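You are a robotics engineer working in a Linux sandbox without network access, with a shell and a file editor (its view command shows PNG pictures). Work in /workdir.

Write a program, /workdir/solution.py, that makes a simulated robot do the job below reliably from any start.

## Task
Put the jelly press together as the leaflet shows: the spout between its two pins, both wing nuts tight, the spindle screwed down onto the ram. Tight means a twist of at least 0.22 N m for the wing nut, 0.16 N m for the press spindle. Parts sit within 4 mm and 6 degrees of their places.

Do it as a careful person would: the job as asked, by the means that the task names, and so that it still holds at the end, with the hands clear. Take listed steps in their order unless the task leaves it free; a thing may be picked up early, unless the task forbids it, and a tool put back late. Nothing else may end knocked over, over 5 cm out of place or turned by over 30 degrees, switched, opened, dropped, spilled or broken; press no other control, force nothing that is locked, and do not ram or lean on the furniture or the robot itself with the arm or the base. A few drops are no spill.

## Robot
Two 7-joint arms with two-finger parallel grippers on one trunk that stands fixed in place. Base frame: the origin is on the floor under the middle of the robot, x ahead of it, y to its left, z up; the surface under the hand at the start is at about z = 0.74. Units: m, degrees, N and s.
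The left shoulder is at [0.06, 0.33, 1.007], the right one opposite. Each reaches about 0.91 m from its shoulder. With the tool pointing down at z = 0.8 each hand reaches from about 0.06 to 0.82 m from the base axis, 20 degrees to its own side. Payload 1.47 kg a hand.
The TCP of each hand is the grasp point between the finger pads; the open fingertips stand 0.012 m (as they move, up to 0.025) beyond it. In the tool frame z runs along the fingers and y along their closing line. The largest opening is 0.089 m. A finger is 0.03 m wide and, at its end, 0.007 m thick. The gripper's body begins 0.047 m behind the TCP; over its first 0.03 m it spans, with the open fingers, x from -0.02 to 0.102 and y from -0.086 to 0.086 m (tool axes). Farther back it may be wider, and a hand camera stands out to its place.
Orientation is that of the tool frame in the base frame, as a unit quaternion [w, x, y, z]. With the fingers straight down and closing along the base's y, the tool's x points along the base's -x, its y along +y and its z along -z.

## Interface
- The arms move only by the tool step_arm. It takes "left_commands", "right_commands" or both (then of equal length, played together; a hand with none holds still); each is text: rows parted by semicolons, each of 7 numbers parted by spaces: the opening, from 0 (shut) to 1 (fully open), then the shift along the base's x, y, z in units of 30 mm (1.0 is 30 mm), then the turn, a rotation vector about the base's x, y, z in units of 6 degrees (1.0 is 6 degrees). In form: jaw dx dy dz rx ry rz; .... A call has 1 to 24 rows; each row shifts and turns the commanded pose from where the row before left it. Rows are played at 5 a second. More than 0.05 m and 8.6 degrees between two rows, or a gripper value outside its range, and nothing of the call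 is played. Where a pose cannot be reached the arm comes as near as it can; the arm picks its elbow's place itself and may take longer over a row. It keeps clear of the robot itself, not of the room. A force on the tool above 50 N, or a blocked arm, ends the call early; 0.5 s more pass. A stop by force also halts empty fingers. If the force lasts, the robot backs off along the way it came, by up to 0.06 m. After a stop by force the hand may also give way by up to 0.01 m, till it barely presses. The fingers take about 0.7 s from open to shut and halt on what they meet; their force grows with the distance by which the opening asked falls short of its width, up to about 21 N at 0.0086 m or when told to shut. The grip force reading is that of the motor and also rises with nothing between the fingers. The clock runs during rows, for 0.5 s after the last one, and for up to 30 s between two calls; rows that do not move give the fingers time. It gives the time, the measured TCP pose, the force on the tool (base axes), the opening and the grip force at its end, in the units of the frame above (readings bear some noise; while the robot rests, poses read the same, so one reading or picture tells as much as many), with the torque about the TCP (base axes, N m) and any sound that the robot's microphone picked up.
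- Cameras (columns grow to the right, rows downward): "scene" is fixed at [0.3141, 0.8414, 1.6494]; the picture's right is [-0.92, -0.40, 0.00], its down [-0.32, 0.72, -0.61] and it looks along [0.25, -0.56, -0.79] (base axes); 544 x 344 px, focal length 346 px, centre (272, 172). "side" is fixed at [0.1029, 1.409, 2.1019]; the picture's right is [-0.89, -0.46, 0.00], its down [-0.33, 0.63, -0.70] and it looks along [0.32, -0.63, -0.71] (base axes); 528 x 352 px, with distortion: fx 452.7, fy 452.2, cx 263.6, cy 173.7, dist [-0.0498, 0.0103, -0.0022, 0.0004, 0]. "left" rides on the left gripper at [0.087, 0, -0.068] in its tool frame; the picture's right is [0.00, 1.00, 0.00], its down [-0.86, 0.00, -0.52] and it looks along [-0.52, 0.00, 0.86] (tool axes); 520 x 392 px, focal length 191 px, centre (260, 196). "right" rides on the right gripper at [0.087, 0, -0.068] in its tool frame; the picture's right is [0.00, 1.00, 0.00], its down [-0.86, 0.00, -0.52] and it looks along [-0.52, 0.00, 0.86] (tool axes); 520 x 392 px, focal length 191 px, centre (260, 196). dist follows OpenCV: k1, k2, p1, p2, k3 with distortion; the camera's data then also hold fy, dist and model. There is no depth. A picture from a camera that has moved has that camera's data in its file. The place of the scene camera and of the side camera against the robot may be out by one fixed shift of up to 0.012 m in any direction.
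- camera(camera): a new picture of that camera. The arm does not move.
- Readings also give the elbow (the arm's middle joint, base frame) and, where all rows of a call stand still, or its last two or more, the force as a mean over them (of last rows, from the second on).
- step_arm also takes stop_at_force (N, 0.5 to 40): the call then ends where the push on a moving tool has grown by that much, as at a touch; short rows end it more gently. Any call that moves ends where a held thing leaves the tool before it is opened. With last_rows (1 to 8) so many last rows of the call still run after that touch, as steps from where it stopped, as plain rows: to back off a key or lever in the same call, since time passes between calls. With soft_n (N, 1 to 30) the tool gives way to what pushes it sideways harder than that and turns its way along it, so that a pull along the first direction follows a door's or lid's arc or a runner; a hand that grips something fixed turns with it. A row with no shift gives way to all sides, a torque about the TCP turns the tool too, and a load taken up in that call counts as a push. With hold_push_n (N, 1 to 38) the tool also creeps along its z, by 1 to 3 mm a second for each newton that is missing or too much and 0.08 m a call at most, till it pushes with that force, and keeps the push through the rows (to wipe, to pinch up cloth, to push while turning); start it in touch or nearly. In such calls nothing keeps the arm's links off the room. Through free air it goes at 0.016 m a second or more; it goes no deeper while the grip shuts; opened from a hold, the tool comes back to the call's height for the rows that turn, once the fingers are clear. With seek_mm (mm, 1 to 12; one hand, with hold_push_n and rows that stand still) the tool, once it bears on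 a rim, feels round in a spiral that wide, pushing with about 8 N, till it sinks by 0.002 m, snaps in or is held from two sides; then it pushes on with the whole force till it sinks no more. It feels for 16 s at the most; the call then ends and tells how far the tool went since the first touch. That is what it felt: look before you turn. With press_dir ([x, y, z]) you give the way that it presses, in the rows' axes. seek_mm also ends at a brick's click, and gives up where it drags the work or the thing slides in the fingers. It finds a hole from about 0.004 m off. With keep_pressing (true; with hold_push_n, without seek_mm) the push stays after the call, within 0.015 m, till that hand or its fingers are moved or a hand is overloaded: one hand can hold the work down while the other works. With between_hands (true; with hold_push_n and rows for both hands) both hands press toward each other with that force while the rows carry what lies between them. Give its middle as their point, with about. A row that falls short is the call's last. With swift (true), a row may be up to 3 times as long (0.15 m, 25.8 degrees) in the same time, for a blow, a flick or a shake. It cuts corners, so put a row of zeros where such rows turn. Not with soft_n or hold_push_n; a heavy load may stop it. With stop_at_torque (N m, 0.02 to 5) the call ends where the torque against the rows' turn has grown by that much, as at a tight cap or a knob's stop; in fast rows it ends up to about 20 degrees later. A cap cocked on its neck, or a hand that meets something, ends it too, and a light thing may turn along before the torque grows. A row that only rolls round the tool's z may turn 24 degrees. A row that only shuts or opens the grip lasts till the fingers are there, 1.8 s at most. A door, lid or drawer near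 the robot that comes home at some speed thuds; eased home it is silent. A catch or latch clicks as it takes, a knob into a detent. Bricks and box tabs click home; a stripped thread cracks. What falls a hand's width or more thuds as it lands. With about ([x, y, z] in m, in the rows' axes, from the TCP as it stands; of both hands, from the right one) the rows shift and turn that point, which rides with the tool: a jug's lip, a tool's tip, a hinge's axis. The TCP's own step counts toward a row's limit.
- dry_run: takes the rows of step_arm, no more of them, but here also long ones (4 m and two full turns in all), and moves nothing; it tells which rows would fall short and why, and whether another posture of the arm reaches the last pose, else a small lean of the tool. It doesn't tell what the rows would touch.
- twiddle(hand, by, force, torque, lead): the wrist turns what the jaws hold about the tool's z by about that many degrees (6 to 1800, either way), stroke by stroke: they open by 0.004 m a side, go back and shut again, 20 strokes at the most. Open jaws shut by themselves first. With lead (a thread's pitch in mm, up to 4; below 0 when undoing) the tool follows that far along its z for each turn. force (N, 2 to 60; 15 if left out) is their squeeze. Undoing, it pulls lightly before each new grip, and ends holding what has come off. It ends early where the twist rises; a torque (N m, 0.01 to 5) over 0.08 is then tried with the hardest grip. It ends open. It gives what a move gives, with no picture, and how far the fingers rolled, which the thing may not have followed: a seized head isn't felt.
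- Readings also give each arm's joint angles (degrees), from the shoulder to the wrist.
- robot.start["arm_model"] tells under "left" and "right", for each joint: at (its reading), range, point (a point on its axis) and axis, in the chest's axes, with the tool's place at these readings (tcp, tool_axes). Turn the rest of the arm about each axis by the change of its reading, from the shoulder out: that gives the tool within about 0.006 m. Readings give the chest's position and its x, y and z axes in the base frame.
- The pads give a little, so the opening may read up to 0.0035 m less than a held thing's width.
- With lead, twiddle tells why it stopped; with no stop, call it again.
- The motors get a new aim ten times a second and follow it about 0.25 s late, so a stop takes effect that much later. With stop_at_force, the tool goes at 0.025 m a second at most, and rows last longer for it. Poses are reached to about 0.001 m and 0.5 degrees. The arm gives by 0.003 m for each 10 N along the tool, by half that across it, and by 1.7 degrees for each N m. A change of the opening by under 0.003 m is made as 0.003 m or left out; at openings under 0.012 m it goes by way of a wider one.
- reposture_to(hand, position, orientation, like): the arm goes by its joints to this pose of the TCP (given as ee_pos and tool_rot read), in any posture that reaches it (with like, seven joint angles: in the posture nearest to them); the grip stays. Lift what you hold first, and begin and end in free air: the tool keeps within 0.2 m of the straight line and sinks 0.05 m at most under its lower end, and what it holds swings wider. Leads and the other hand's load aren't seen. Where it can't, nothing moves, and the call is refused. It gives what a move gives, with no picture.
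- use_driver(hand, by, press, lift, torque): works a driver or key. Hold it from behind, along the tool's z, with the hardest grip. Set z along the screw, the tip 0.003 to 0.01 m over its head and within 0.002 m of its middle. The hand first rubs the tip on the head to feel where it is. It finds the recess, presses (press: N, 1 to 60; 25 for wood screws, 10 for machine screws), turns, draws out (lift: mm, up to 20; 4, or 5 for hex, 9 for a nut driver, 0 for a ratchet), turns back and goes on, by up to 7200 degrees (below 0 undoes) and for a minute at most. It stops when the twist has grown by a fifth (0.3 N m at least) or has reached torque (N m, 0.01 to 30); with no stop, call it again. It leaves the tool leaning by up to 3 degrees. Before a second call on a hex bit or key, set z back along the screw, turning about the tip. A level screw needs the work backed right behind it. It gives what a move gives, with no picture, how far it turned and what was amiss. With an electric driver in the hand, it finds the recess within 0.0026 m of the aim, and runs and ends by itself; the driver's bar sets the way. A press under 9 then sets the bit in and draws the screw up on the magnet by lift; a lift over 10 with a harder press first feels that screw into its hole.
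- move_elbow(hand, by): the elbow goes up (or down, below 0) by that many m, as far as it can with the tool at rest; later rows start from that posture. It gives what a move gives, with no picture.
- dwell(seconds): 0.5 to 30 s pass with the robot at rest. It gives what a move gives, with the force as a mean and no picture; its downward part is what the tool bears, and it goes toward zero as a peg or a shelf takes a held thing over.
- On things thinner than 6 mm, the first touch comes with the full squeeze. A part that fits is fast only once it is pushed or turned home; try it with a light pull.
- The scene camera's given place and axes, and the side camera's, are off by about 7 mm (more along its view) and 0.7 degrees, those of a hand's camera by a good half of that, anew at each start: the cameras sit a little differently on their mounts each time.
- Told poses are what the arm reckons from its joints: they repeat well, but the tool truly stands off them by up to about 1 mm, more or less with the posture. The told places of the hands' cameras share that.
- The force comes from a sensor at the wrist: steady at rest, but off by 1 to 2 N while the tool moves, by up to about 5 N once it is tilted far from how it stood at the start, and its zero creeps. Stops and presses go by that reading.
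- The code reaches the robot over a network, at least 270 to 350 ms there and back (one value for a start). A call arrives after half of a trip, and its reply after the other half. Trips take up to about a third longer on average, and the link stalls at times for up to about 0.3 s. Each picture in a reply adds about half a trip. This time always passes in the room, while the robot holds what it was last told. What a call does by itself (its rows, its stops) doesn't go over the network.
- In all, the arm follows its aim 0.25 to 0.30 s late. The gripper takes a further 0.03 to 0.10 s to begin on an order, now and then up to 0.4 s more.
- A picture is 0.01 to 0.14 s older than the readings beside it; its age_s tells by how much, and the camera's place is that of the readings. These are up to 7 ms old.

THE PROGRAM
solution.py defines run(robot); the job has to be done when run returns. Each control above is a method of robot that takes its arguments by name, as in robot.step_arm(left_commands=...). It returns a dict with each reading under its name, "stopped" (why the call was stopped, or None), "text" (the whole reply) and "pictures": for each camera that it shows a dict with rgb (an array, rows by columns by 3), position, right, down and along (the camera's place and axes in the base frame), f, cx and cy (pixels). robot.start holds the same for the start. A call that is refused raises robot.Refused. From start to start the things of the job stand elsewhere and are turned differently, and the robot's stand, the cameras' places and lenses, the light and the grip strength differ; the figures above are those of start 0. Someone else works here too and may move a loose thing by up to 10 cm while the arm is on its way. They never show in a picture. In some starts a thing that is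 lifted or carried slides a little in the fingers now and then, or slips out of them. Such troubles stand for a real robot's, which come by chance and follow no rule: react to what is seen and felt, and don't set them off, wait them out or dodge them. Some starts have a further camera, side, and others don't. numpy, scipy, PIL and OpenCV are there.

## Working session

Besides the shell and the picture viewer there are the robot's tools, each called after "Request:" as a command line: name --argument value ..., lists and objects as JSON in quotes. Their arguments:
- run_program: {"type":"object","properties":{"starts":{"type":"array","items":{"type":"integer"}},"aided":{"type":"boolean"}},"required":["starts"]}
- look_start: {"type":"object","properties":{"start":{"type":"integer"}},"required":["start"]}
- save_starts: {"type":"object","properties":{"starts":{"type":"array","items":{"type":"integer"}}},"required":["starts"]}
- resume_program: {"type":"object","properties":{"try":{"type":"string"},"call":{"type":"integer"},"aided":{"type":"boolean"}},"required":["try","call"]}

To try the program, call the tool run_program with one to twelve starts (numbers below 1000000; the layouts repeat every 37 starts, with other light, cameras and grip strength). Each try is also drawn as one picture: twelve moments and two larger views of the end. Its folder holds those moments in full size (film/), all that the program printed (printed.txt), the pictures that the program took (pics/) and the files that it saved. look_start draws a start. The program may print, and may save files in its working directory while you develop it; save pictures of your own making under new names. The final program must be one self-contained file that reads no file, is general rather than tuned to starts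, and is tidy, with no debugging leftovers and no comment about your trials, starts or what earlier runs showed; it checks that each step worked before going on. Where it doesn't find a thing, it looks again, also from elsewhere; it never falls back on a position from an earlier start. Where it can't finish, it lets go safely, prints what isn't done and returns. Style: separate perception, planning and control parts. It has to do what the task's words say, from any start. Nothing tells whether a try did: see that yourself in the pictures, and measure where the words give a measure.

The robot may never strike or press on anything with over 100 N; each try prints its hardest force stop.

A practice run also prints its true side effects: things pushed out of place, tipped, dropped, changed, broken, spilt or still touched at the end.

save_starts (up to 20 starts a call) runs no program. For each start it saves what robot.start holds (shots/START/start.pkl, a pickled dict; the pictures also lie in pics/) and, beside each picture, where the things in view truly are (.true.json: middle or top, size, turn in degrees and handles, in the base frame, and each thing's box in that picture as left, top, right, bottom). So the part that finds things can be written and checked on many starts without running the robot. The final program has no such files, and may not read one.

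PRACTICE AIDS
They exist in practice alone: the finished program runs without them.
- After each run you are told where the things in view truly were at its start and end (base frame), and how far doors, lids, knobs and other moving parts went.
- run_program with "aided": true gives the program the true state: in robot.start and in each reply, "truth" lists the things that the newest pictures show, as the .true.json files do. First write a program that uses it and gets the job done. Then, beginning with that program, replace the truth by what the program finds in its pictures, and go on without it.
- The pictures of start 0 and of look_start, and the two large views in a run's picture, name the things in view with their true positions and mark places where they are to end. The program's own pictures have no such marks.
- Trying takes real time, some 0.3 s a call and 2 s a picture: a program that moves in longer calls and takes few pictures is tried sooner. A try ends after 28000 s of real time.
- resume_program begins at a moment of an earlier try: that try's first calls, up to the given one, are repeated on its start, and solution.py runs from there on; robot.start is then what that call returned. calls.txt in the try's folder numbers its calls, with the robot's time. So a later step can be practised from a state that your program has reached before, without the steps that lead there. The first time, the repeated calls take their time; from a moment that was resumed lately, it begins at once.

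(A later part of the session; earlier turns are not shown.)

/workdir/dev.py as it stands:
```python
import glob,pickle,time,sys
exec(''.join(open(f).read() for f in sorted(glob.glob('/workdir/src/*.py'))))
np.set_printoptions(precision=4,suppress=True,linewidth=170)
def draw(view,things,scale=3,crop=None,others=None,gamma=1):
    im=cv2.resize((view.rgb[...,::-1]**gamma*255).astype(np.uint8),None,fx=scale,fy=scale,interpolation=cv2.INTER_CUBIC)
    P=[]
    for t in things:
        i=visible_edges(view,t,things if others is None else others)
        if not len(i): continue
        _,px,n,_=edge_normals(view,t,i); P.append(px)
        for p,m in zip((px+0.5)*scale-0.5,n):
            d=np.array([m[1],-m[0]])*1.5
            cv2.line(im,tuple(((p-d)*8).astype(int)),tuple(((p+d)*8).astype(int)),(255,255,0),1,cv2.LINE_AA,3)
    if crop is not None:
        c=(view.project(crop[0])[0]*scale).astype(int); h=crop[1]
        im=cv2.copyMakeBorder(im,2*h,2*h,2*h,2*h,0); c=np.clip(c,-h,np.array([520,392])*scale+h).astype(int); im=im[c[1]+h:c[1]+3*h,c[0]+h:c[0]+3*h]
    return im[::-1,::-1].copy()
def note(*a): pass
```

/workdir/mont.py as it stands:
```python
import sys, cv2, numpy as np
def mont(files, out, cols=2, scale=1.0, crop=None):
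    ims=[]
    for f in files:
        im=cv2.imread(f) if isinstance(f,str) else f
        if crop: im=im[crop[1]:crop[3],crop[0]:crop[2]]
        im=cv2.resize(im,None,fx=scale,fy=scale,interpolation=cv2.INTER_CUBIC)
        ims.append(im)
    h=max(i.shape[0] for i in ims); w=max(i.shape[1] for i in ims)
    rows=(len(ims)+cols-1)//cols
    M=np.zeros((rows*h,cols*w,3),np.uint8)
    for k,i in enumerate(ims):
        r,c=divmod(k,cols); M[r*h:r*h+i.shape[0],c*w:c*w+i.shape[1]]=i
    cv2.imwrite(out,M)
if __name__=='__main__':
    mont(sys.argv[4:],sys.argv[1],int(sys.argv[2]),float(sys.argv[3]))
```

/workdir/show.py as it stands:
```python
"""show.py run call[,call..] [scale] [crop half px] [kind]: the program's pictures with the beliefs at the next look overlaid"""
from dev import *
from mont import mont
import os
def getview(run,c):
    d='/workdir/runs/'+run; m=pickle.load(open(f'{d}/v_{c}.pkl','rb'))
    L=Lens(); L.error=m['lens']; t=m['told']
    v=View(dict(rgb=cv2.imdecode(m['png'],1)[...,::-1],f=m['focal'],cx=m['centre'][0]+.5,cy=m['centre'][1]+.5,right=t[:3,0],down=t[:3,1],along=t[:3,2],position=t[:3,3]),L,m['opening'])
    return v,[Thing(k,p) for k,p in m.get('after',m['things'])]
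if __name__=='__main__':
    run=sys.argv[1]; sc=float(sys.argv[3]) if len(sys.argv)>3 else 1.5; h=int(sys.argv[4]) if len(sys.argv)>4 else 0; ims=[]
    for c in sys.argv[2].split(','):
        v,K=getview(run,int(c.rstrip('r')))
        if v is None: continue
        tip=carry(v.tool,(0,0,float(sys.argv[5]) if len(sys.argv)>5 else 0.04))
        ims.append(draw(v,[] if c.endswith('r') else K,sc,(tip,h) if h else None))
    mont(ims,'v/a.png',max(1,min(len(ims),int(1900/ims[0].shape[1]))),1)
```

Request:
resume_program --try "012_start117" --call 61

```text
start 117: the program ran to its end; ended at 943 s after 397 calls; force stops 0; side effects: none; picture: runs/018_start117/film.png
truly, at the start (base frame, m): jelly press stand middle [0.615, 0.25, 0.835], turned -90.0 degrees; juice pan middle [0.46, 0.546, 0.75], turned -141.0 degrees; socket ring middle [0.712, 0.478, 0.749], turned -86.0 degrees; oak stave middle [0.604, -0.001, 0.787], turned -142.0 degrees; oak stave middle [0.38, -0.053, 0.787], turned 96.0 degrees; oak stave middle [0.756, 0.268, 0.787], turned 94.0 degrees; oak stave middle [0.581, 0.053, 0.787], turned 4.0 degrees; oak stave middle [0.444, -0.07, 0.787], turned -175.0 degrees; oak stave middle [0.474, 0.244, 0.787], turned 94.0 degrees; oak stave middle [0.382, 0.062, 0.755], turned 104.0 degrees; oak stave middle [0.575, -0.23, 0.787], turned 0.0 degrees; oak stave middle [0.527, -0.29, 0.787], turned 122.0 degrees; basket hoop middle [0.723, 0.006, 0.748], turned -20.0 degrees; wooden ram middle [0.682, 0.696, 0.788], turned 57.0 degrees; press yoke middle [0.423, 0.247, 0.751], turned -93.0 degrees; thick washer middle [0.551, -0.14, 0.758], turned -90.0 degrees
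truly, at the end (base frame, m): jelly press stand middle [0.615, 0.25, 0.835], turned -90.0 degrees; juice pan middle [0.601, 0.251, 0.782], turned -90.0 degrees; socket ring middle [0.616, 0.25, 0.785], turned -170.0 degrees; oak stave middle [0.644, 0.301, 0.828], turned 150.0 degrees; oak stave middle [0.572, 0.288, 0.827], turned -130.0 degrees; oak stave middle [0.575, 0.204, 0.834], turned -47.0 degrees; oak stave middle [0.606, 0.199, 0.828], turned 170.0 degrees; oak stave middle [0.643, 0.203, 0.827], turned -150.0 degrees; oak stave middle [0.606, 0.307, 0.827], turned -170.0 degrees; oak stave middle [0.668, 0.232, 0.827], turned 70.0 degrees; oak stave middle [0.668, 0.271, 0.827], turned -71.0 degrees; oak stave middle [0.56, 0.252, 0.828], turned -90.0 degrees; basket hoop middle [0.615, 0.254, 0.87], turned 70.0 degrees; wooden ram middle [0.756, 0.72, 0.772], turned -79.0 degrees; press yoke middle [0.423, 0.247, 0.751], turned -93.0 degrees; thick washer middle [0.551, -0.14, 0.758], turned -90.0 degrees
Not done: the left arm did not arrive (stopped in row 5 (left hand): the held thing left the tool; the commanded pose is now the measured one)
```

```bash
cd /workdir && cat runs/018_start117/log.txt | cut -c1-190 | head -120
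```

```text
[61 0s] CHECKPOINT pan
[61 1s] TAKE left pan [0.523 0.553 0.75 ] lean 0.000 width 0.006 opening 0.028
[62 1s]    . l 13x[ 24.5 -52.1   0.    0.3   0.3  79.8]  p [562.2 456.7 980.1] F [-0.1, -0.1, 0.2] T [0.01, -0.02, 0.0] w28.4 g0  
[63 1s] confirm pan 0.680 [-0.074  0.029  0.   ] [0.    0.    0.223]
[64 1s]    . l 13x[   1.1    0.4 -183.6   -0.1   -0.2    0.2]  p [563.8 457.6 795.9] F [0.2, -0.3, -0.2] T [0.05, 0.03, 0.0] w28.4 g0  
[65 1s] confirm pan 0.620 [-0.052  0.311  0.   ] [ 0.     0.    -0.088]
[66 1s]    . l 3x[-0.7 -0.2 -3.4  0.  -0.2  0.2]  p [562.6 457.3 792.9] F [0.1, -0.3, 0.0] T [0.04, 0.02, 0.0] w28.4 g0  
[67 1s]    . l 7x[  0.5   0.1 -23.9   0.1   0.5  -0.2] {'stop_at_force': 6} p [563.3 458.  768.9] F [-0.1, -0.8, 0.8] T [0.07, 0.02, 0.0] w28.4 g0  
[68 1s]    . l 3x[0. 0. 0. 0. 0. 0.]  p [563.3 458.3 769.2] F [-0.3, 0.1, 0.4] T [0.11, -0.19, 0.13] w5.9 g28  
[69 1s]    . l 9x[ 0.  0. 30.  0.  0.  0.]  p [563.4 457.  798.5] F [0.1, -0.3, -3.7] T [-0.25, -0.09, 0.0] w6.5 g28  
[70 1s] confirm pan 0.220 [0.795 0.215 0.584] [ 0.616 -0.644 -0.233]
[71 1s]    . l 19x[ 135.3 -237.6  186.5   -0.7    0.4   50.5]  p [699.3 219.7 985.7] F [-0.2, -0.5, -3.8] T [-0.03, -0.31, 0.0] w6.5 g28  
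[72 1s] confirm pan 0.300 [ 0.833  0.8   -0.08 ] [ 0.243 -1.526 -0.817]
[72 1s] confirm stand 0.600 [ 0.007 -0.058 -0.197] [0.   0.   0.09]
[72 1s]    off [ -1.732  -1.021 184.828] [-0.668  1.819 -0.774]
[73 1s]    . l 12x[  -0.4    0.4 -168.1   -0.7    1.8    0.8]  p [698.  220.1 817.4] F [0.0, -0.4, -3.4] T [-0.04, -0.31, -0.01] w6.5 g28  
[74 1s] confirm pan 0.340 [ 0.291  0.211 -0.702] [-0.333 -1.243 -0.001]
[74 2s] confirm stand 0.170 [ 1.113 -0.805  0.493] [0.    0.    0.504]
[74 2s]    off [ 1.729 -0.922 18.774] [ 0.564  0.601 -0.565]
[75 2s]    . l 3x[ 2.3 -0.3 -5.   0.6  0.6  0.6]  p [700.8 220.  811.9] F [-0.1, -0.3, -3.3] T [-0.07, -0.33, 0.0] w6.5 g28  
[76 2s] confirm pan 0.320 [0.305 0.026 0.369] [-0.126 -0.07  -0.039]
[76 2s] confirm stand 0.160 [ 0.895 -0.624 -0.079] [0.    0.    0.495]
[76 2s]    off [-0.146 -1.05  14.48 ] [ 0.214  0.334 -0.701]
[77 2s]    . l 3x[ 0.4 -0.1 -0.1  0.2  0.3  0.7]  p [701.5 219.7 812.2] F [-0.2, -0.5, -3.7] T [-0.02, -0.34, 0.0] w6.5 g28  
[78 2s]    . l 7x[ 0.   0.  -6.5  0.   0.   0. ]  p [701.3 220.2 805.9] F [0.2, 0.1, -3.0] T [-0.03, -0.18, -0.09] w6.5 g27  
[79 2s]    . l 8x[  0.    0.  -10.4   0.    0.    0. ] {'stop_at_force': 5} p [701.5 220.3 805.8] F [-0.8, 0.8, -2.7] T [-0.06, -0.2, -0.09] w6.5 g28 stopped in row 3 (left hand): the force 
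[80 2s] confirm pan 0.330 [0.257 0.062 0.671] [ 0.083 -0.014 -0.129]
[80 2s] confirm stand 0.160 [ 0.294 -0.041 -0.294] [0.    0.    0.098]
[80 2s]    off [-0.215 -0.525 10.299] [-0.226 -0.172 -0.207]
[81 2s]    . l 3x[0. 0. 0. 0. 0. 0.]  p [700.6 220.  805.8] F [0.0, -0.2, -0.3] T [0.02, 0.01, 0.0] w16.0 g0  
[82 2s]    . l 7x[ 0.   0.  32.6  0.   0.   0. ]  p [700.7 219.9 838.4] F [0.0, -0.3, -0.2] T [0.04, 0.02, 0.0] w16.0 g0  
[83 2s] confirm pan 0.680 [-0.536  1.206  0.077] [-0.155 -0.068 -0.875]
[83 2s] SEATED pan True [ 0.287 -1.487  0.094] [-0.071 -0.106 -1.083]
[83 2s] CHECKPOINT ring
[83 3s] TAKE left ring [0.708 0.477 0.749] lean 0.000 width 0.024 opening 0.046
[84 3s]    . l 17x[ -4.2 312.1  41.7  -0.7  -3.5 -58.2]  p [696.1 532.7 879.2] F [0.0, -0.6, 0.0] T [0.09, 0.02, 0.01] w46.1 g0  
[85 3s] confirm ring 0.610 [-0.322  0.089  0.   ] [ 0.     0.    -0.085]
[86 3s]    . l 8x[  0.1  -0.6 -85.9  -0.1  -0.   -0.2]  p [696.3 531.4 793.9] F [0.0, -0.3, -0.3] T [0.05, 0.02, 0.01] w46.1 g0  
[87 3s] confirm ring 0.630 [0.118 0.049 0.   ] [0.    0.    0.018]
[88 3s]    . l 3x[ 0.   0.8 -4.6 -0.2 -0.  -0.2]  p [696.5 532.2 788.9] F [-0.3, -0.6, 0.1] T [0.09, -0.04, 0.01] w46.1 g0  
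[89 3s]    . l 5x[ -0.2  -0.  -14.4   0.3   0.2   0.2] {'stop_at_force': 6} p [696.3 532.3 775.4] F [-0.3, -0.2, -0.5] T [0.03, -0.03, 0.0] w46.1 g0  
[90 3s]    . l 3x[0. 0. 0. 0. 0. 0.]  p [696.3 532.2 775.4] F [-0.6, -0.2, 1.0] T [-0.03, 0.26, -0.02] w23.9 g28  
[91 3s]    . l 9x[ 0.  0. 30.  0.  0.  0.]  p [696.1 532.1 805. ] F [-0.3, -0.5, -3.1] T [0.22, 0.02, 0.0] w23.9 g28  
[92 3s] confirm ring 0.660 [ 0.39  -0.315  0.508] [-0.044 -0.022  0.127]
[93 3s]    . l 23x[ -26.4 -263.   185.    -0.    -0.2  -84. ]  p [669.9 269.2 989.5] F [-0.3, -0.4, -3.1] T [0.11, -0.19, 0.01] w23.9 g28  
[94 3s] confirm ring 0.670 [ 0.75  -0.095 -0.016] [-0.073  0.004  0.125]
[94 3s] confirm pan 0.690 [0.122 0.239 0.599] [ 0.     0.    -0.081]
[94 3s]    off [  0.656   0.43  178.362] [-0.358  0.107  0.363]
[95 3s]    . l 12x[  -0.8   -0.  -162.     0.1   -0.4   -0.4]  p [668.6 269.3 828.1] F [0.1, -0.4, -3.2] T [0.12, -0.12, 0.0] w23.9 g28  
[96 3s] confirm ring 0.340 [-0.039  0.058 -0.842] [0.531 1.244 0.023]
[96 4s] confirm pan 0.480 [ 0.192  0.493 -0.627] [ 0.     0.    -0.452]
[96 4s]    off [-0.478 -0.913 16.462] [-0.919  1.179  0.424]
[97 4s]    . l 3x[ 0.3  0.  -3.4 -0.6 -1.4 -0.4]  p [669.6 269.2 824.3] F [-0.2, -0.3, -3.0] T [0.11, -0.18, 0.01] w23.9 g28  
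[98 4s] confirm ring 0.390 [ 0.005 -0.214 -0.467] [ 0.154 -0.514  0.331]
[98 4s] confirm pan 0.520 [-0.112 -0.048 -0.095] [ 0.     0.    -0.218]
[98 4s]    off [ 0.488  0.768 11.162] [ 0.552 -0.388  0.234]
[99 4s]    . l 3x[-0.4 -0.2  0.3  0.1  0.7 -0.2]  p [668.6 269.2 824.4] F [0.0, -0.2, -3.2] T [0.1, -0.15, 0.01] w23.9 g28  
[100 4s]    . l 7x[ 0.   0.  -6.5  0.   0.   0. ]  p [669.  269.3 818.2] F [-0.6, -0.2, -3.1] T [0.1, -0.11, -0.01] w23.9 g28  
[101 4s]    . l 6x[ 0.   0.  -6.6  0.   0.   0. ] {'stop_at_force': 5} p [669.3 269.1 812.7] F [1.0, 0.0, 0.6] T [-0.03, 0.22, 0.03] w23.9 g27  
[102 4s] confirm ring 0.680 [ 0.254  0.378 -0.257] [-0.002 -0.686 -0.418]
[102 4s] confirm pan 0.550 [ 0.289 -0.193  0.119] [0.    0.    0.658]
[102 4s]    off [-0.237  0.011  0.313] [ 0.088 -0.084 -0.781]
[103 4s]    . l 3x[0. 0. 0. 0. 0. 0.]  p [669.2 269.3 811.8] F [-0.2, -0.4, -0.3] T [0.06, -0.03, 0.01] w32.4 g0  
[104 4s]    . l 5x[ 0.   0.  17.7  0.   0.   0. ]  p [668.8 268.7 829.2] F [0.2, -0.2, -0.3] T [0.03, 0.03, 0.0] w32.8 g0  
[105 4s] confirm ring 0.680 [-0.411 -0.209  0.047] [-0.011  0.202 -0.018]
[105 4s] SEATED ring True [-0.277 -0.478  0.043] [-0.093  0.006 -0.799]
[105 4s] CHECKPOINT stave
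[105 4s] TAKE left stave [0.474 0.243 0.788] lean 0.000 width 0.027 opening 0.049
[106 4s]    . l 14x[-194.6  -25.4   49.2   -0.1    1.2   75.7]  p [473.9 244.2 878.4] F [0.2, -0.1, -0.2] T [0.03, 0.03, 0.01] w48.4 g0  
[107 5s] confirm stave 0.670 [ 0.245 -0.028  0.   ] [ 0.     0.    -0.285]
[108 5s]    . l 4x[ 0.5 -1.  -8.1 -0.2 -0.  -0.1]  p [474.8 243.1 870.9] F [0.1, -0.2, 0.1] T [0.04, 0.02, 0.01] w48.8 g0  
[109 5s] confirm stave 0.700 [-0.278  0.021  0.   ] [ 0.     0.    -0.795]
[110 5s]    . l 3x[-0.7  0.2 -4.6 -0.2 -0.  -0.9]  p [473.8 243.3 866.3] F [0.1, -0.3, -0.2] T [0.05, 0.04, 0.0] w48.8 g0  
[111 5s]    . l 7x[  0.3  -0.  -22.4   0.3   0.1   0.1] {'stop_at_force': 6} p [474.1 243.  843.9] F [0.0, -0.3, 0.2] T [0.06, 0.02, 0.02] w48.8 g0  
[112 5s]    . l 3x[0. 0. 0. 0. 0. 0.]  p [474.2 243.4 842.9] F [-0.1, -0.2, -0.2] T [0.04, 0.02, 0.02] w26.8 g28  
[113 5s]    . l 9x[ 0.  0. 30.  0.  0.  0.]  p [474.6 243.2 873.5] F [-0.2, -0.3, -0.5] T [0.06, -0.01, 0.01] w26.8 g28  
[114 5s] confirm stave 0.700 [-0.074 -0.233  0.656] [0.023 1.161 0.036]
[115 5s]    . l 19x[133.   61.1  83.9   1.2  -0.9  95.4]  p [607.3 304.6 957.9] F [-0.1, -0.1, -0.6] T [0.03, -0.01, 0.01] w26.8 g28  
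[116 5s] confirm stave 0.720 [-0.219 -0.582 -0.146] [-0.049  0.226  0.062]
[116 5s] confirm ring 0.710 [ 0.202 -0.721 -0.202] [ 0.     0.    -0.099]
[116 5s]    off [ 0.441 -0.656 75.805] [-0.059  0.042  0.198]
[117 5s]    . l 6x[  0.6  -0.5 -53.8  -0.1   0.   -0.2]  p [607.3 303.7 903.7] F [-0.2, -0.5, -0.5] T [0.08, -0.02, 0.01] w26.8 g28  
[118 5s] confirm stave 0.720 [0.431 0.12  0.011] [ 0.313 -0.321 -0.04 ]
[118 5s] confirm ring 0.670 [ 0.115  0.221 -0.017] [0.    0.    0.103]
[118 5s]    off [ 0.463  0.122 21.634] [-0.344  0.087  0.058]
[119 5s]    . l 3x[ 0.5  0.8 -3.6 -0.4  0.  -0.1]  p [608.3 304.8 900.5] F [-0.4, -0.1, -0.5] T [0.02, -0.06, 0.01] w26.8 g28  
[120 5s] confirm stave 0.690 [-0.227 -0.46  -0.613] [ 0.13   0.486 -0.058]
[120 5s] confirm ring 0.690 [-0.301 -0.045  0.075] [ 0.     0.    -0.007]
[120 5s]    off [-0.38   0.468 17.743] [ 0.022 -0.338  0.009]
[121 5s]    . l 3x[-1.   0.3  0.3  0.1 -0.3 -0. ]  p [606.9 305.4 900.3] F [-0.2, -0.2, -0.6] T [0.04, -0.02, 0.01] w26.8 g28  
[122 5s]    . l 7x[ 0.   0.  -6.5  0.   0.   0. ]  p [607.3 305.  893.5] F [0.0, -1.1, -0.4] T [0.02, -0.09, 0.0] w26.8 g28  
[123 5s]    . l 8x[  0.    0.  -11.7   0.    0.    0. ] {'stop_at_force': 5} p [607.7 305.  882.9] F [-0.3, -0.1, 1.5] T [0.02, -0.05, 0.0] w26.8 g28  
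[124 5s] confirm stave 0.700 [-0.174 -0.458 -0.291] [-0.044  0.373 -0.025]
[124 5s] confirm ring 0.690 [-0.076  0.061  0.139] [0.    0.    0.263]
[124 5s]    off [ 0.138  0.683 -0.285] [ 0.018 -0.552 -0.28 ]
[125 5s]    . l 3x[0. 0. 0. 0. 0. 0.]  p [607.4 305.2 881.8] F [-0.6, -0.1, -0.1] T [0.02, -0.09, 0.01] w36.0 g0  
[126 5s]    . l 6x[ 0.   0.  27.9  0.   0.   0. ]  p [607.  304.8 910.4] F [-0.2, -0.1, -0.4] T [0.02, -0.01, 0.0] w36.0 g0  
[127 5s] confirm stave 0.730 [-0.367  0.762 -0.314] [-0.072 -0.504  0.173]
[127 5s] SEATED stave True [-0.029 -0.    -0.316] [ 0.171 -0.066 -0.108]
[127 5s] CHECKPOINT stave
[127 6s] TAKE left stave [0.581 0.052 0.788] lean 0.000 width 0.027 opening 0.049
[128 6s]    . l 22x[ -18.7 -181.7   70.    -0.4    0.9 -133.7]  p [589.1 123.2 980. ] F [0.0, -0.6, -0.6] T [0.09, 0.0, 0.0] w48.8 g0  
[129 6s]    . l 8x[ -8.1 -70.8   0.4  -0.1   0.1 -51.9]  p [580.9  51.9 980.6] F [-0.4, -0.3, -0.8] T [0.04, -0.06, 0.0] w48.8 g0  
[130 6s] confirm stave 0.670 [0.312 0.214 0.   ] [0.    0.    1.197]
[131 6s]    . l 9x[   0.4    0.7 -110.3    0.2   -0.1    1.2]  p [581.4  52.6 869.6] F [-0.4, -0.3, 0.0] T [0.04, -0.05, 0.01] w48.8 g0  
[132 6s] confirm stave 0.660 [0.391 0.24  0.   ] [ 0.     0.    -0.736]
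[133 6s]    . l 3x[ 0.3  0.3 -3.3 -0.2 -0.3 -0.6]  p [581.9  53.1 866.5] F [-0.5, -0.2, -0.3] T [0.03, -0.07, 0.01] w48.8 g0  
[134 6s]    . l 7x[ -0.2  -0.2 -22.6  -0.1   0.4  -0.1] {'stop_at_force': 6} p [581.4  53.3 844.1] F [-0.3, -0.1, -0.2] T [0.02, -0.05, 0.01] w48.8 g0  
[135 6s]    . l 3x[0. 0. 0. 0. 0. 0.]  p [581.5  53.3 844.3] F [-0.2, -0.1, -0.2] T [0.02, -0.05, 0.01] w26.8 g28  
[136 6s]    . l 9x[ 0.  0. 30.  0.  0.  0.]  p [581.1  53.5 874.3] F [0.0, -0.2, -0.7] T [0.03, 0.0, 0.0] w26.8 g28  
[137 6s] confirm stave 0.710 [ 0.43  -0.598  0.581] [ 0.917 -0.002  0.035]
[138 6s]    . l 22x[ 13.8  75.8 184.5   0.5  -0.4  90.3]  p [ 595.3  128.9 1059.2] F [-0.2, -0.3, -0.4] T [0.05, -0.02, 0.01] w26.8 g28  
[139 6s]    . l 11x[11.1 63.6 -0.4  0.6 -1.3 75.3]  p [ 605.4  192.8 1059.3] F [-0.4, -0.1, -0.6] T [0.02, -0.05, 0.01] w26.8 g28  
[140 6s] confirm stave 0.690 [ 0.763 -0.072  0.74 ] [-0.544 -0.663  0.002]
[140 6s] confirm ring 0.700 [-0.196  0.395 -0.494] [ 0.     0.    -0.021]
[140 6s]    off [  0.548   0.224 176.943] [-0.023 -0.708 -0.076]
[141 6s]    . l 11x[   0.7   -0.4 -154.9    0.2    0.7    0.1]  p [606.2 192.2 903.8] F [-0.2, -0.2, -0.4] T [0.04, -0.03, 0.0] w26.8 g28  
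[142 7s] confirm stave 0.680 [-0.442 -0.518 -0.5  ] [0.508 0.097 0.069]
[142 7s] confirm ring 0.680 [-0.155 -0.114  0.391] [0.    0.    0.017]
[142 7s]    off [-0.204 -0.824 20.537] [ 0.15   0.185 -0.013]
```

```bash
cd /workdir && grep -v "  \. \|confirm\|   off\|CHECK" runs/018_start117/log.txt | cut -c1-150; tail -24 runs/018_start117/log.txt | cut -c1-190
```

```text
[61 1s] TAKE left pan [0.523 0.553 0.75 ] lean 0.000 width 0.006 opening 0.028
[83 2s] SEATED pan True [ 0.287 -1.487  0.094] [-0.071 -0.106 -1.083]
[83 3s] TAKE left ring [0.708 0.477 0.749] lean 0.000 width 0.024 opening 0.046
[105 4s] SEATED ring True [-0.277 -0.478  0.043] [-0.093  0.006 -0.799]
[105 4s] TAKE left stave [0.474 0.243 0.788] lean 0.000 width 0.027 opening 0.049
[127 5s] SEATED stave True [-0.029 -0.    -0.316] [ 0.171 -0.066 -0.108]
[127 6s] TAKE left stave [0.581 0.052 0.788] lean 0.000 width 0.027 opening 0.049
[151 7s] SEATED stave True [-0.041  0.494 -0.599] [ 0.261  0.57  -0.705]
[151 8s] TAKE left stave [ 0.604 -0.002  0.788] lean 0.000 width 0.006 opening 0.028
[173 9s] SEATED stave True [0.679 0.403 0.124] [ 0.121 -0.059 -0.176]
[173 9s] TAKE left stave [ 0.444 -0.07   0.788] lean 0.000 width 0.006 opening 0.028
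[195 10s] SEATED stave True [-2.893 -0.026  0.183] [-0.203  1.545 -0.453]
[195 11s] TAKE left stave [ 0.379 -0.053  0.788] lean 0.000 width 0.006 opening 0.028
[218 12s] SEATED stave True [-0.782 -0.323 -0.598] [0.213 0.568 0.192]
[218 12s] TAKE left stave [0.756 0.268 0.788] lean 0.000 width 0.006 opening 0.028
[250 13s] SEATED stave False [7.423 2.819 0.   ] [1.21  0.317 0.185]
[250 14s] RELAY to [ 0.435 -0.24   0.74 ] -80.000
[251 14s] TAKE right stave [ 0.575 -0.229  0.788] lean 0.000 width 0.006 opening 0.028
[273 15s] TAKE left stave [ 0.435 -0.24   0.788] lean 0.000 width 0.012 opening 0.034
[297 16s] SEATED stave True [0.983 0.809 1.019] [ 0.466 -0.038 -0.868]
[297 16s] RELAY to [ 0.435 -0.24   0.74 ] 100.000
[299 16s] TAKE right stave [ 0.526 -0.29   0.788] lean 0.000 width 0.006 opening 0.028
[310 17s] HELD NOT CONFIRMED
[312 17s] HELD NOT CONFIRMED
[314 17s] HELD NOT CONFIRMED
[317 17s] HELD NOT CONFIRMED
[321 17s] TAKE left stave [ 0.435 -0.24   0.788] lean 0.000 width 0.012 opening 0.034
[324 17s] LOST the stave is not where it was
[333 20s] found stave [((0.46), ([ 0.497, -0.25 ,  0.756]), 91), ((0.2), ([ 0.469, -0.195,  0.757]), 90)]
[333 21s] RELAY to [0.51  0.435 0.74 ] 180.000
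[334 21s] TAKE left stave [0.381 0.062 0.756] lean 55.005 width 0.012 opening 0.026
[355 21s] TAKE left stave [0.51  0.435 0.788] lean 0.000 width 0.012 opening 0.034
[377 23s] SEATED stave True [-0.527  0.268  0.201] [-0.143  0.344  0.01 ]
[377 23s] RELAY to [0.51  0.435 0.74 ] 80.000
[377 23s] TAKE left stave [ 0.497 -0.25   0.756] lean 55.001 width 0.012 opening 0.034
[399 24s] TAKE left stave [0.51  0.435 0.788] lean 0.000 width 0.006 opening 0.028
[422 26s] SEATED stave True [-0.383 -0.206 -0.369] [-0.711  0.061 -0.258]
[422 26s] TAKE left hoop [0.719 0.004 0.748] lean 0.000 width 0.004 opening 0.026
[445 28s] SEATED hoop True [ 0.031 -0.883  0.318] [-0.59  -0.133  0.18 ]
[445 28s] RELAY to [0.66 0.61 0.74] -40.000
[445 28s] TAKE left ram [0.682 0.696 0.788] lean 20.000 width 0.031 opening 0.053
[458 28s] TROUBLE the left arm did not arrive (stopped in row 5 (left hand): the held thing left the tool; the commanded pose is now the measured one)
[442 27s] confirm ring 0.530 [-0.285 -0.407  0.178] [0.    0.    0.033]
[442 27s]    off [ 0.436 -0.657 10.578] [ 0.139 -0.207  0.045]
[443 27s]    . l 3x[0. 0. 0. 0. 0. 0.]  p [566.9 212.4 900.7] F [-0.1, -0.2, 0.0] T [0.03, -0.01, 0.0] w14.0 g0  
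[444 27s]    . l 5x[ 0.   0.  18.8  0.   0.   0. ]  p [566.5 212.2 919.3] F [-0.3, -0.1, -0.2] T [0.03, -0.04, 0.01] w14.0 g0  
[445 28s] confirm hoop 0.220 [ 0.195 -0.368  0.321] [ 0.049 -0.731  0.134]
[445 28s] SEATED hoop True [ 0.031 -0.883  0.318] [-0.59  -0.133  0.18 ]
[445 28s] CHECKPOINT ram
[445 28s] RELAY to [0.66 0.61 0.74] -40.000
[445 28s] TAKE left ram [0.682 0.696 0.788] lean 20.000 width 0.031 opening 0.053
[446 28s]    . l 22x[109.7 454.9  70.   17.1 -22.1 130.6]  p [676.6 667.3 989.4] F [-0.2, -0.4, -0.2] T [0.08, -0.04, 0.0] w52.7 g0  
[447 28s]    . l 2x[ 5.7 25.1 -0.1  1.  -2.4  6.8]  p [682.8 692.8 988.3] F [-0.2, 0.1, -0.1] T [0.0, -0.02, 0.0] w52.7 g0  
[448 28s] confirm ram 0.660 [0.027 0.052 0.   ] [0. 0. 0.]
[449 28s]    . l 9x[  -0.5   -0.4 -114.5   -0.    -0.     0.2]  p [681.8 692.1 874.5] F [-0.6, 0.6, -0.2] T [-0.07, -0.1, -0.02] w52.7 g0  
[450 28s] confirm ram 0.600 [0.215 0.189 0.   ] [0. 0. 0.]
[451 28s]    . l 3x[ 0.8  0.5 -4.7 -0.  -0.   0.2]  p [682.4 692.9 870.2] F [-0.3, 0.0, 0.0] T [0.01, -0.05, -0.01] w52.7 g0  
[452 28s]    . l 8x[  0.1  -0.3 -27.9  -0.   -0.1  -0.3] {'stop_at_force': 6} p [682.5 692.8 842.5] F [-0.2, 0.0, 0.0] T [0.01, -0.04, 0.0] w52.7 g0  
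[453 28s]    . l 3x[0. 0. 0. 0. 0. 0.]  p [682.4 692.5 842.5] F [-0.5, 0.0, 0.1] T [0.01, -0.11, -0.02] w32.8 g28  
[454 28s]    . l 9x[ 0.  0. 30.  0.  0.  0.]  p [683.  692.7 872.4] F [-0.3, 0.1, -1.6] T [-0.01, -0.06, -0.01] w32.8 g28  
[455 28s] confirm ram 0.600 [ 0.175 -0.605 -0.439] [ 0.309 -0.005 -0.109]
[456 28s]    . l 12x[-24.8 -84.5  85.7  -0.4  -0.5 -39.9]  p [658.5 607.4 957.8] F [-0.4, 0.0, -1.5] T [0.0, -0.06, -0.01] w32.8 g28  
[457 28s] confirm ram 0.620 [0.321 0.635 0.424] [ 0.097  0.114 -0.105]
[457 28s]    off [  0.474  -0.159 115.26 ] [-0.24   0.117 -0.438]
[458 28s]    . l 9x[  -0.7    0.2 -107.3    0.1   -0.2    0.4]  p [657.7 608.7 908.3] F [-0.2, -0.2, 0.0] T [0.04, -0.04, 0.0] w0.0 g21 stopped in row 5 (left hand): the held thing left the 
[458 28s] TROUBLE the left arm did not arrive (stopped in row 5 (left hand): the held thing left the tool; the commanded pose is now the measured one)
```

View /workdir/runs/018_start117/film.png

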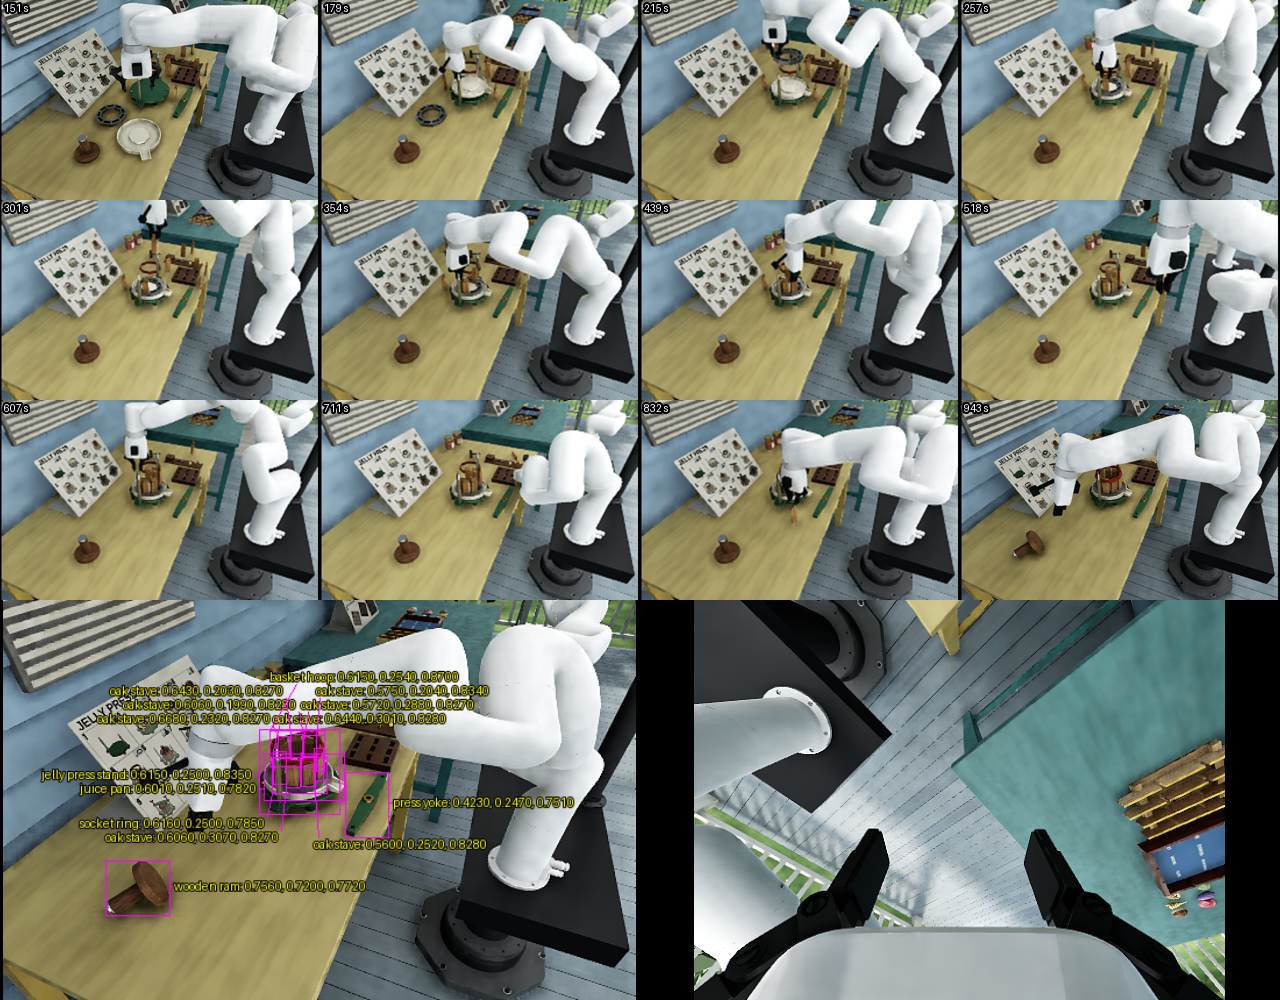

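```bash
cd /workdir && cat > lg.sh <<'E'
#!/bin/bash
# lg.sh run from to
awk -v a=$2 -v b=$3 '{n=substr($1,2)+0} n>=a && n<=b' $(ls -d /workdir/runs/$1* | head -1)/log.txt | sed 's/ [0-9]*s\]/]/; s/  */ /g; s/\[ /[/g' | cut -c1-${4:-170}
E
chmod +x lg.sh; ./lg.sh 018 226 250; ./lg.sh 018 303 318
```

```text
[226] . l 9x[0. 0. 30. 0. 0. 0.] p [755.7 267.6 874.4] F [-0.3, -0.2, -0.8] T [0.05, -0.05, 0.0] w5.9 g27 
[227] confirm stave 0.550 [-0.833 0.804 0.053] [1.518 1.583 -0.05 ]
[228] . l 22x[-149. -42.2 130. -1.5 2. -113.6] p [607.1 225.2 1004.3] F [0.1, 0.3, 0.1] T [-0.03, -0.01, 0.01] w5.9 g27 
[229] . l 5x[-32.6 -11.7 0.1 -1.1 0.3 -30.2] p [574.3 213.3 1003.8] F [-0.4, -0.1, -0.3] T [0.04, -0.07, 0.01] w5.9 g27 
[230] confirm stave 0.690 [-0.477 0.913 -0.304] [-0.982 -1.211 0.02 ]
[230] confirm ring 0.680 [0.061 0.672 0.142] [0. 0. -0.09]
[230] off [0.715 -0.01 119.679] [0.454 -1.453 0.242]
[231] . l 8x[1.9 -0.9 -97.7 0.8 1.3 -0.2] p [576.6 212.2 908.2] F [-0.4, 0.2, 2.8] T [0.04, 0.02, 0.01] w5.9 g28 
[232] confirm stave 0.520 [0.844 -0.86 -0.192] [-0.902 -1.454 -0.046]
[232] confirm ring 0.640 [-0.101 -0.044 -0.029] [0. 0. -0.05]
[232] off [3.415 0.626 23.992] [0.394 -1.838 -0.17 ]
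[233] . l 3x[0. 0.1 -6.1 1.2 1.5 0.2] p [578.2 209.8 907.6] F [1.4, -1.3, 10.9] T [0.02, -0.02, 0.0] w5.9 g27 
[234] confirm stave 0.520 [0.342 -0.277 -0.207] [-0.722 -1.19 0.374]
[234] confirm ring 0.630 [0.012 -0.145 -0.173] [0. 0. 0.029]
[234] off [5.049 1.016 23.432] [0.938 -1.718 0.403]
[235] . l 3x[-0.7 1.9 -5.5 0.7 1.8 -0.4] p [579.1 209.7 907.4] F [3.1, -3.5, 17.5] T [-0.09, -0.08, 0.02] w5.9 g27 
[236] . l 7x[0. 0. -6.5 0. 0. 0. ] p [580.3 208.4 904.9] F [3.5, -4.2, 23.5] T [-0.06, -0.06, 0.0] w5.9 g28 
[237] . l 9x[-0.5 -0.4 0. 0. 0. 0. ] p [579.9 208.5 904.4] F [3.3, -3.6, 23.7] T [0.03, -0.02, 0.01] w5.9 g28 
[238] . l 9x[0.9 0.8 -0. 0. 0. 0. ] p [580.4 209.3 904. ] F [3.4, -3.4, 22.8] T [0.07, 0.06, 0.0] w5.9 g28 
[239] . l 9x[-0.1 -0.8 -0. 0. 0. 0. ] p [580.2 209.1 903.6] F [3.0, -3.3, 22.2] T [0.1, 0.02, 0.01] w5.9 g28 
[240] . l 9x[-0.8 0.9 0.1 0. 0. 0. ] p [579.4 210. 903.5] F [2.7, -2.9, 21.2] T [0.12, 0.05, 0.0] w5.9 g27 
[241] . l 9x[0.3 -1.4 -0.1 0. 0. 0. ] p [579.4 208.5 902.9] F [2.7, -2.6, 20.7] T [0.12, 0.03, 0.0] w5.9 g27 
[242] . l 9x[-0.8 1. 0.1 0. 0. 0. ] p [579. 209.6 902.8] F [2.4, -2.4, 21.0] T [0.08, -0.01, 0.0] w5.9 g27 
[243] . l 9x[1. 0.8 -0.1 0. 0. 0. ] p [579.5 210.9 902.9] F [2.6, -2.6, 20.1] T [0.08, -0.01, 0.0] w5.9 g28 
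[244] . l 9x[0.8 -1. -0.1 0. 0. 0. ] p [579.8 209.5 902. ] F [2.5, -2.2, 20.1] T [0.06, -0.01, 0.03] w5.9 g27 
[245] . l 9x[-0.1 -0.8 -0. 0. 0. 0. ] p [580.3 209.3 901.7] F [2.6, -2.4, 19.6] T [0.14, 0.05, 0.01] w5.9 g27 
[246] . l 12x[0. 0. -18.6 0. 0. 0. ] {'stop_at_force': 5} p [581.7 207.3 900. ] F [-0.2, 0.2, 0.7] T [0.02, -0.03, 0.0] w5.9 g27 stopped in row 5 (left hand): the force o
[247] confirm stave 0.340 [-0.085 1.248 0.086] [1.384 -0.012 -0.062]
[247] confirm ring 0.610 [-1.098 0.912 -0.249] [0. 0. -0.51]
[247] off [7.423 2.819 16.223] [1.21 0.317 0.185]
[248] . l 3x[0. 0. 0. 0. 0. 0.] p [581.7 207.5 900. ] F [-0.2, 0.0, 0.0] T [0.0, -0.04, 0.01] w14.8 g0 
[249] . l 6x[0. 0. 28.2 0. 0. 0. ] p [581.4 207.7 928. ] F [-0.2, 0.1, -0.2] T [-0.01, -0.04, 0.01] w14.8 g0 
[250] confirm stave 0.100 [-0.439 -0.769 0.077] [-0.774 0.832 0.754]
[250] SEATED stave False [7.423 2.819 0. ] [1.21 0.317 0.185]
[250] CHECKPOINT stave
[250] RELAY to [0.435 -0.24 0.74 ] -80.000
[303] confirm stave 0.530 [0.215 1.036 0. ] [0. 0. 0.542]
[304] . r 3x[0.7 1.9 -3.6 0. 0.3 0.8] p [526.8 -288.8 868.5] F [0.8, 0.0, -0.2] T [0.0, 0.12, 0.01] w28.1 g0 
[305] . r 7x[-0.6 -0.8 -24.7 0.2 -0.1 -0.3] {'stop_at_force': 6} p [526.1 -290.1 843.8] F [0.6, 0.0, 0.0] T [-0.02, 0.09, 0.01] w28.1 g0 
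[306] . r 3x[0. 0. 0. 0. 0. 0.] p [526.4 -290.2 843.7] F [0.4, -0.1, -0.1] T [0.0, 0.06, 0.01] w5.9 g27 
[307] . r 9x[0. 0. 30. 0. 0. 0.] p [525.8 -290.7 874.1] F [0.7, -0.3, 0.0] T [0.04, 0.1, 0.01] w0.0 g23 stopped in row 9 (right hand): the held thing left the tool; the c
[308] confirm stave 0.290 [-1.715 2.936 0.069] [3.167 1.912 0.058]
[309] . r 9x[-90.8 50.3 85.4 -3.5 -1.3 -22.5] p [434.2 -240.6 959.8] F [0.6, -0.3, -0.7] T [0.02, 0.1, 0.0] w0.0 g23 
[310] confirm stave 0.010 [-0.526 0.461 0.002] [0.355 0.523 -0.076]
[310] HELD NOT CONFIRMED
[310] off [-0.29 0.683 116.027] [-0.089 0.121 -0.014]
[311] . r 9x[0.8 0.2 -108. 0.1 0.1 0. ] p [435.6 -239.9 851.6] F [0.5, 0.1, -0.4] T [-0.03, 0.06, -0.01] w0.0 g23 
[312] confirm stave 0.000 [0.04 0.017 0.001] [0.025 -0.049 0.006]
[312] HELD NOT CONFIRMED
[312] off [0.187 -0.53 7.827] [0.07 0.104 -0.107]
[313] . r 3x[-0.6 -0.5 -3.8 0.1 -0.1 0.1] p [434.8 -240.4 847.8] F [0.8, -0.3, -0.4] T [0.05, 0.12, 0.0] w0.0 g23 
[314] confirm stave 0.000 [0.002 -0.041 -0.002] [-0.052 -0. -0. ]
[314] HELD NOT CONFIRMED
[314] off [-0.038 0.19 4.027] [-0.015 0.033 -0.017]
[315] . r 3x[0.2 0. -0. 0. 0. 0. ] p [434.9 -240.5 847.9] F [1.0, 0.1, -0.2] T [-0.02, 0.17, 0.01] w0.0 g23 
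[316] . r 5x[0. 0. -5.1 0. 0. 0. ] {'stop_at_force': 5} p [435. -240.4 842.2] F [0.6, 0.1, -0.1] T [-0.02, 0.09, 0.01] w0.0 g22 
[317] confirm stave 0.000 [-0.028 0.088 0.004] [0.107 0.035 -0.002]
[317] HELD NOT CONFIRMED
[317] off [0.542 0.227 -1.569] [0.115 -0.306 -0.108]
[318] . r 3x[0. 0. 0. 0. 0. 0.] p [435.1 -240.4 842.3] F [0.6, -0.1, -0.3] T [-0.01, 0.1, 0.01] w12.8 g0 
```

```bash
cd /workdir && export OMP_NUM_THREADS=1; ls runs/018_start117/v_* | sed 's/.*v_//;s/.pkl//' | sort -n | paste -sd' '; python show.py 018_start117 195,233,247,250,308,310,445,442 2.4 235 0.06
```

```text
63 65 70 72 74 76 80 83 85 87 92 94 96 98 102 105 107 109 114 116 118 120 124 127 130 132 137 140 142 144 148 151 153 155 160 162 164 166 170 173 175 177 182 184 186 188 192 195 197 199 204 207 209 211 215 218 220 222 227 230 232 234 247 250 253 255 260 262 264 266 269 276 278 283 286 288 290 294 297 301 303 308 310 312 314 317 324 328 330 333 336 338 343 346 348 350 353 357 359 364 366 368 370 374 377 380 382 387 390 392 394 397 401 403 408 411 413 415 419 422 425 427 432 434 436 438 442 445 448 450 455 457Traceback (most recent call last):
  File "/workdir/show.py", line 13, in <module>
    v,K=getview(run,int(c.rstrip('r')))
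        ~~~~~~~^^^^^^^^^^^^^^^^^^^^^^^^
  File "/workdir/show.py", line 6, in getview
    d='/workdir/runs/'+run; m=pickle.load(open(f'{d}/v_{c}.pkl','rb'))
                                          ~~~~^^^^^^^^^^^^^^^^^^^^^^^
FileNotFoundError: [Errno 2] No such file or directory: '/workdir/runs/018_start117/v_233.pkl'
```

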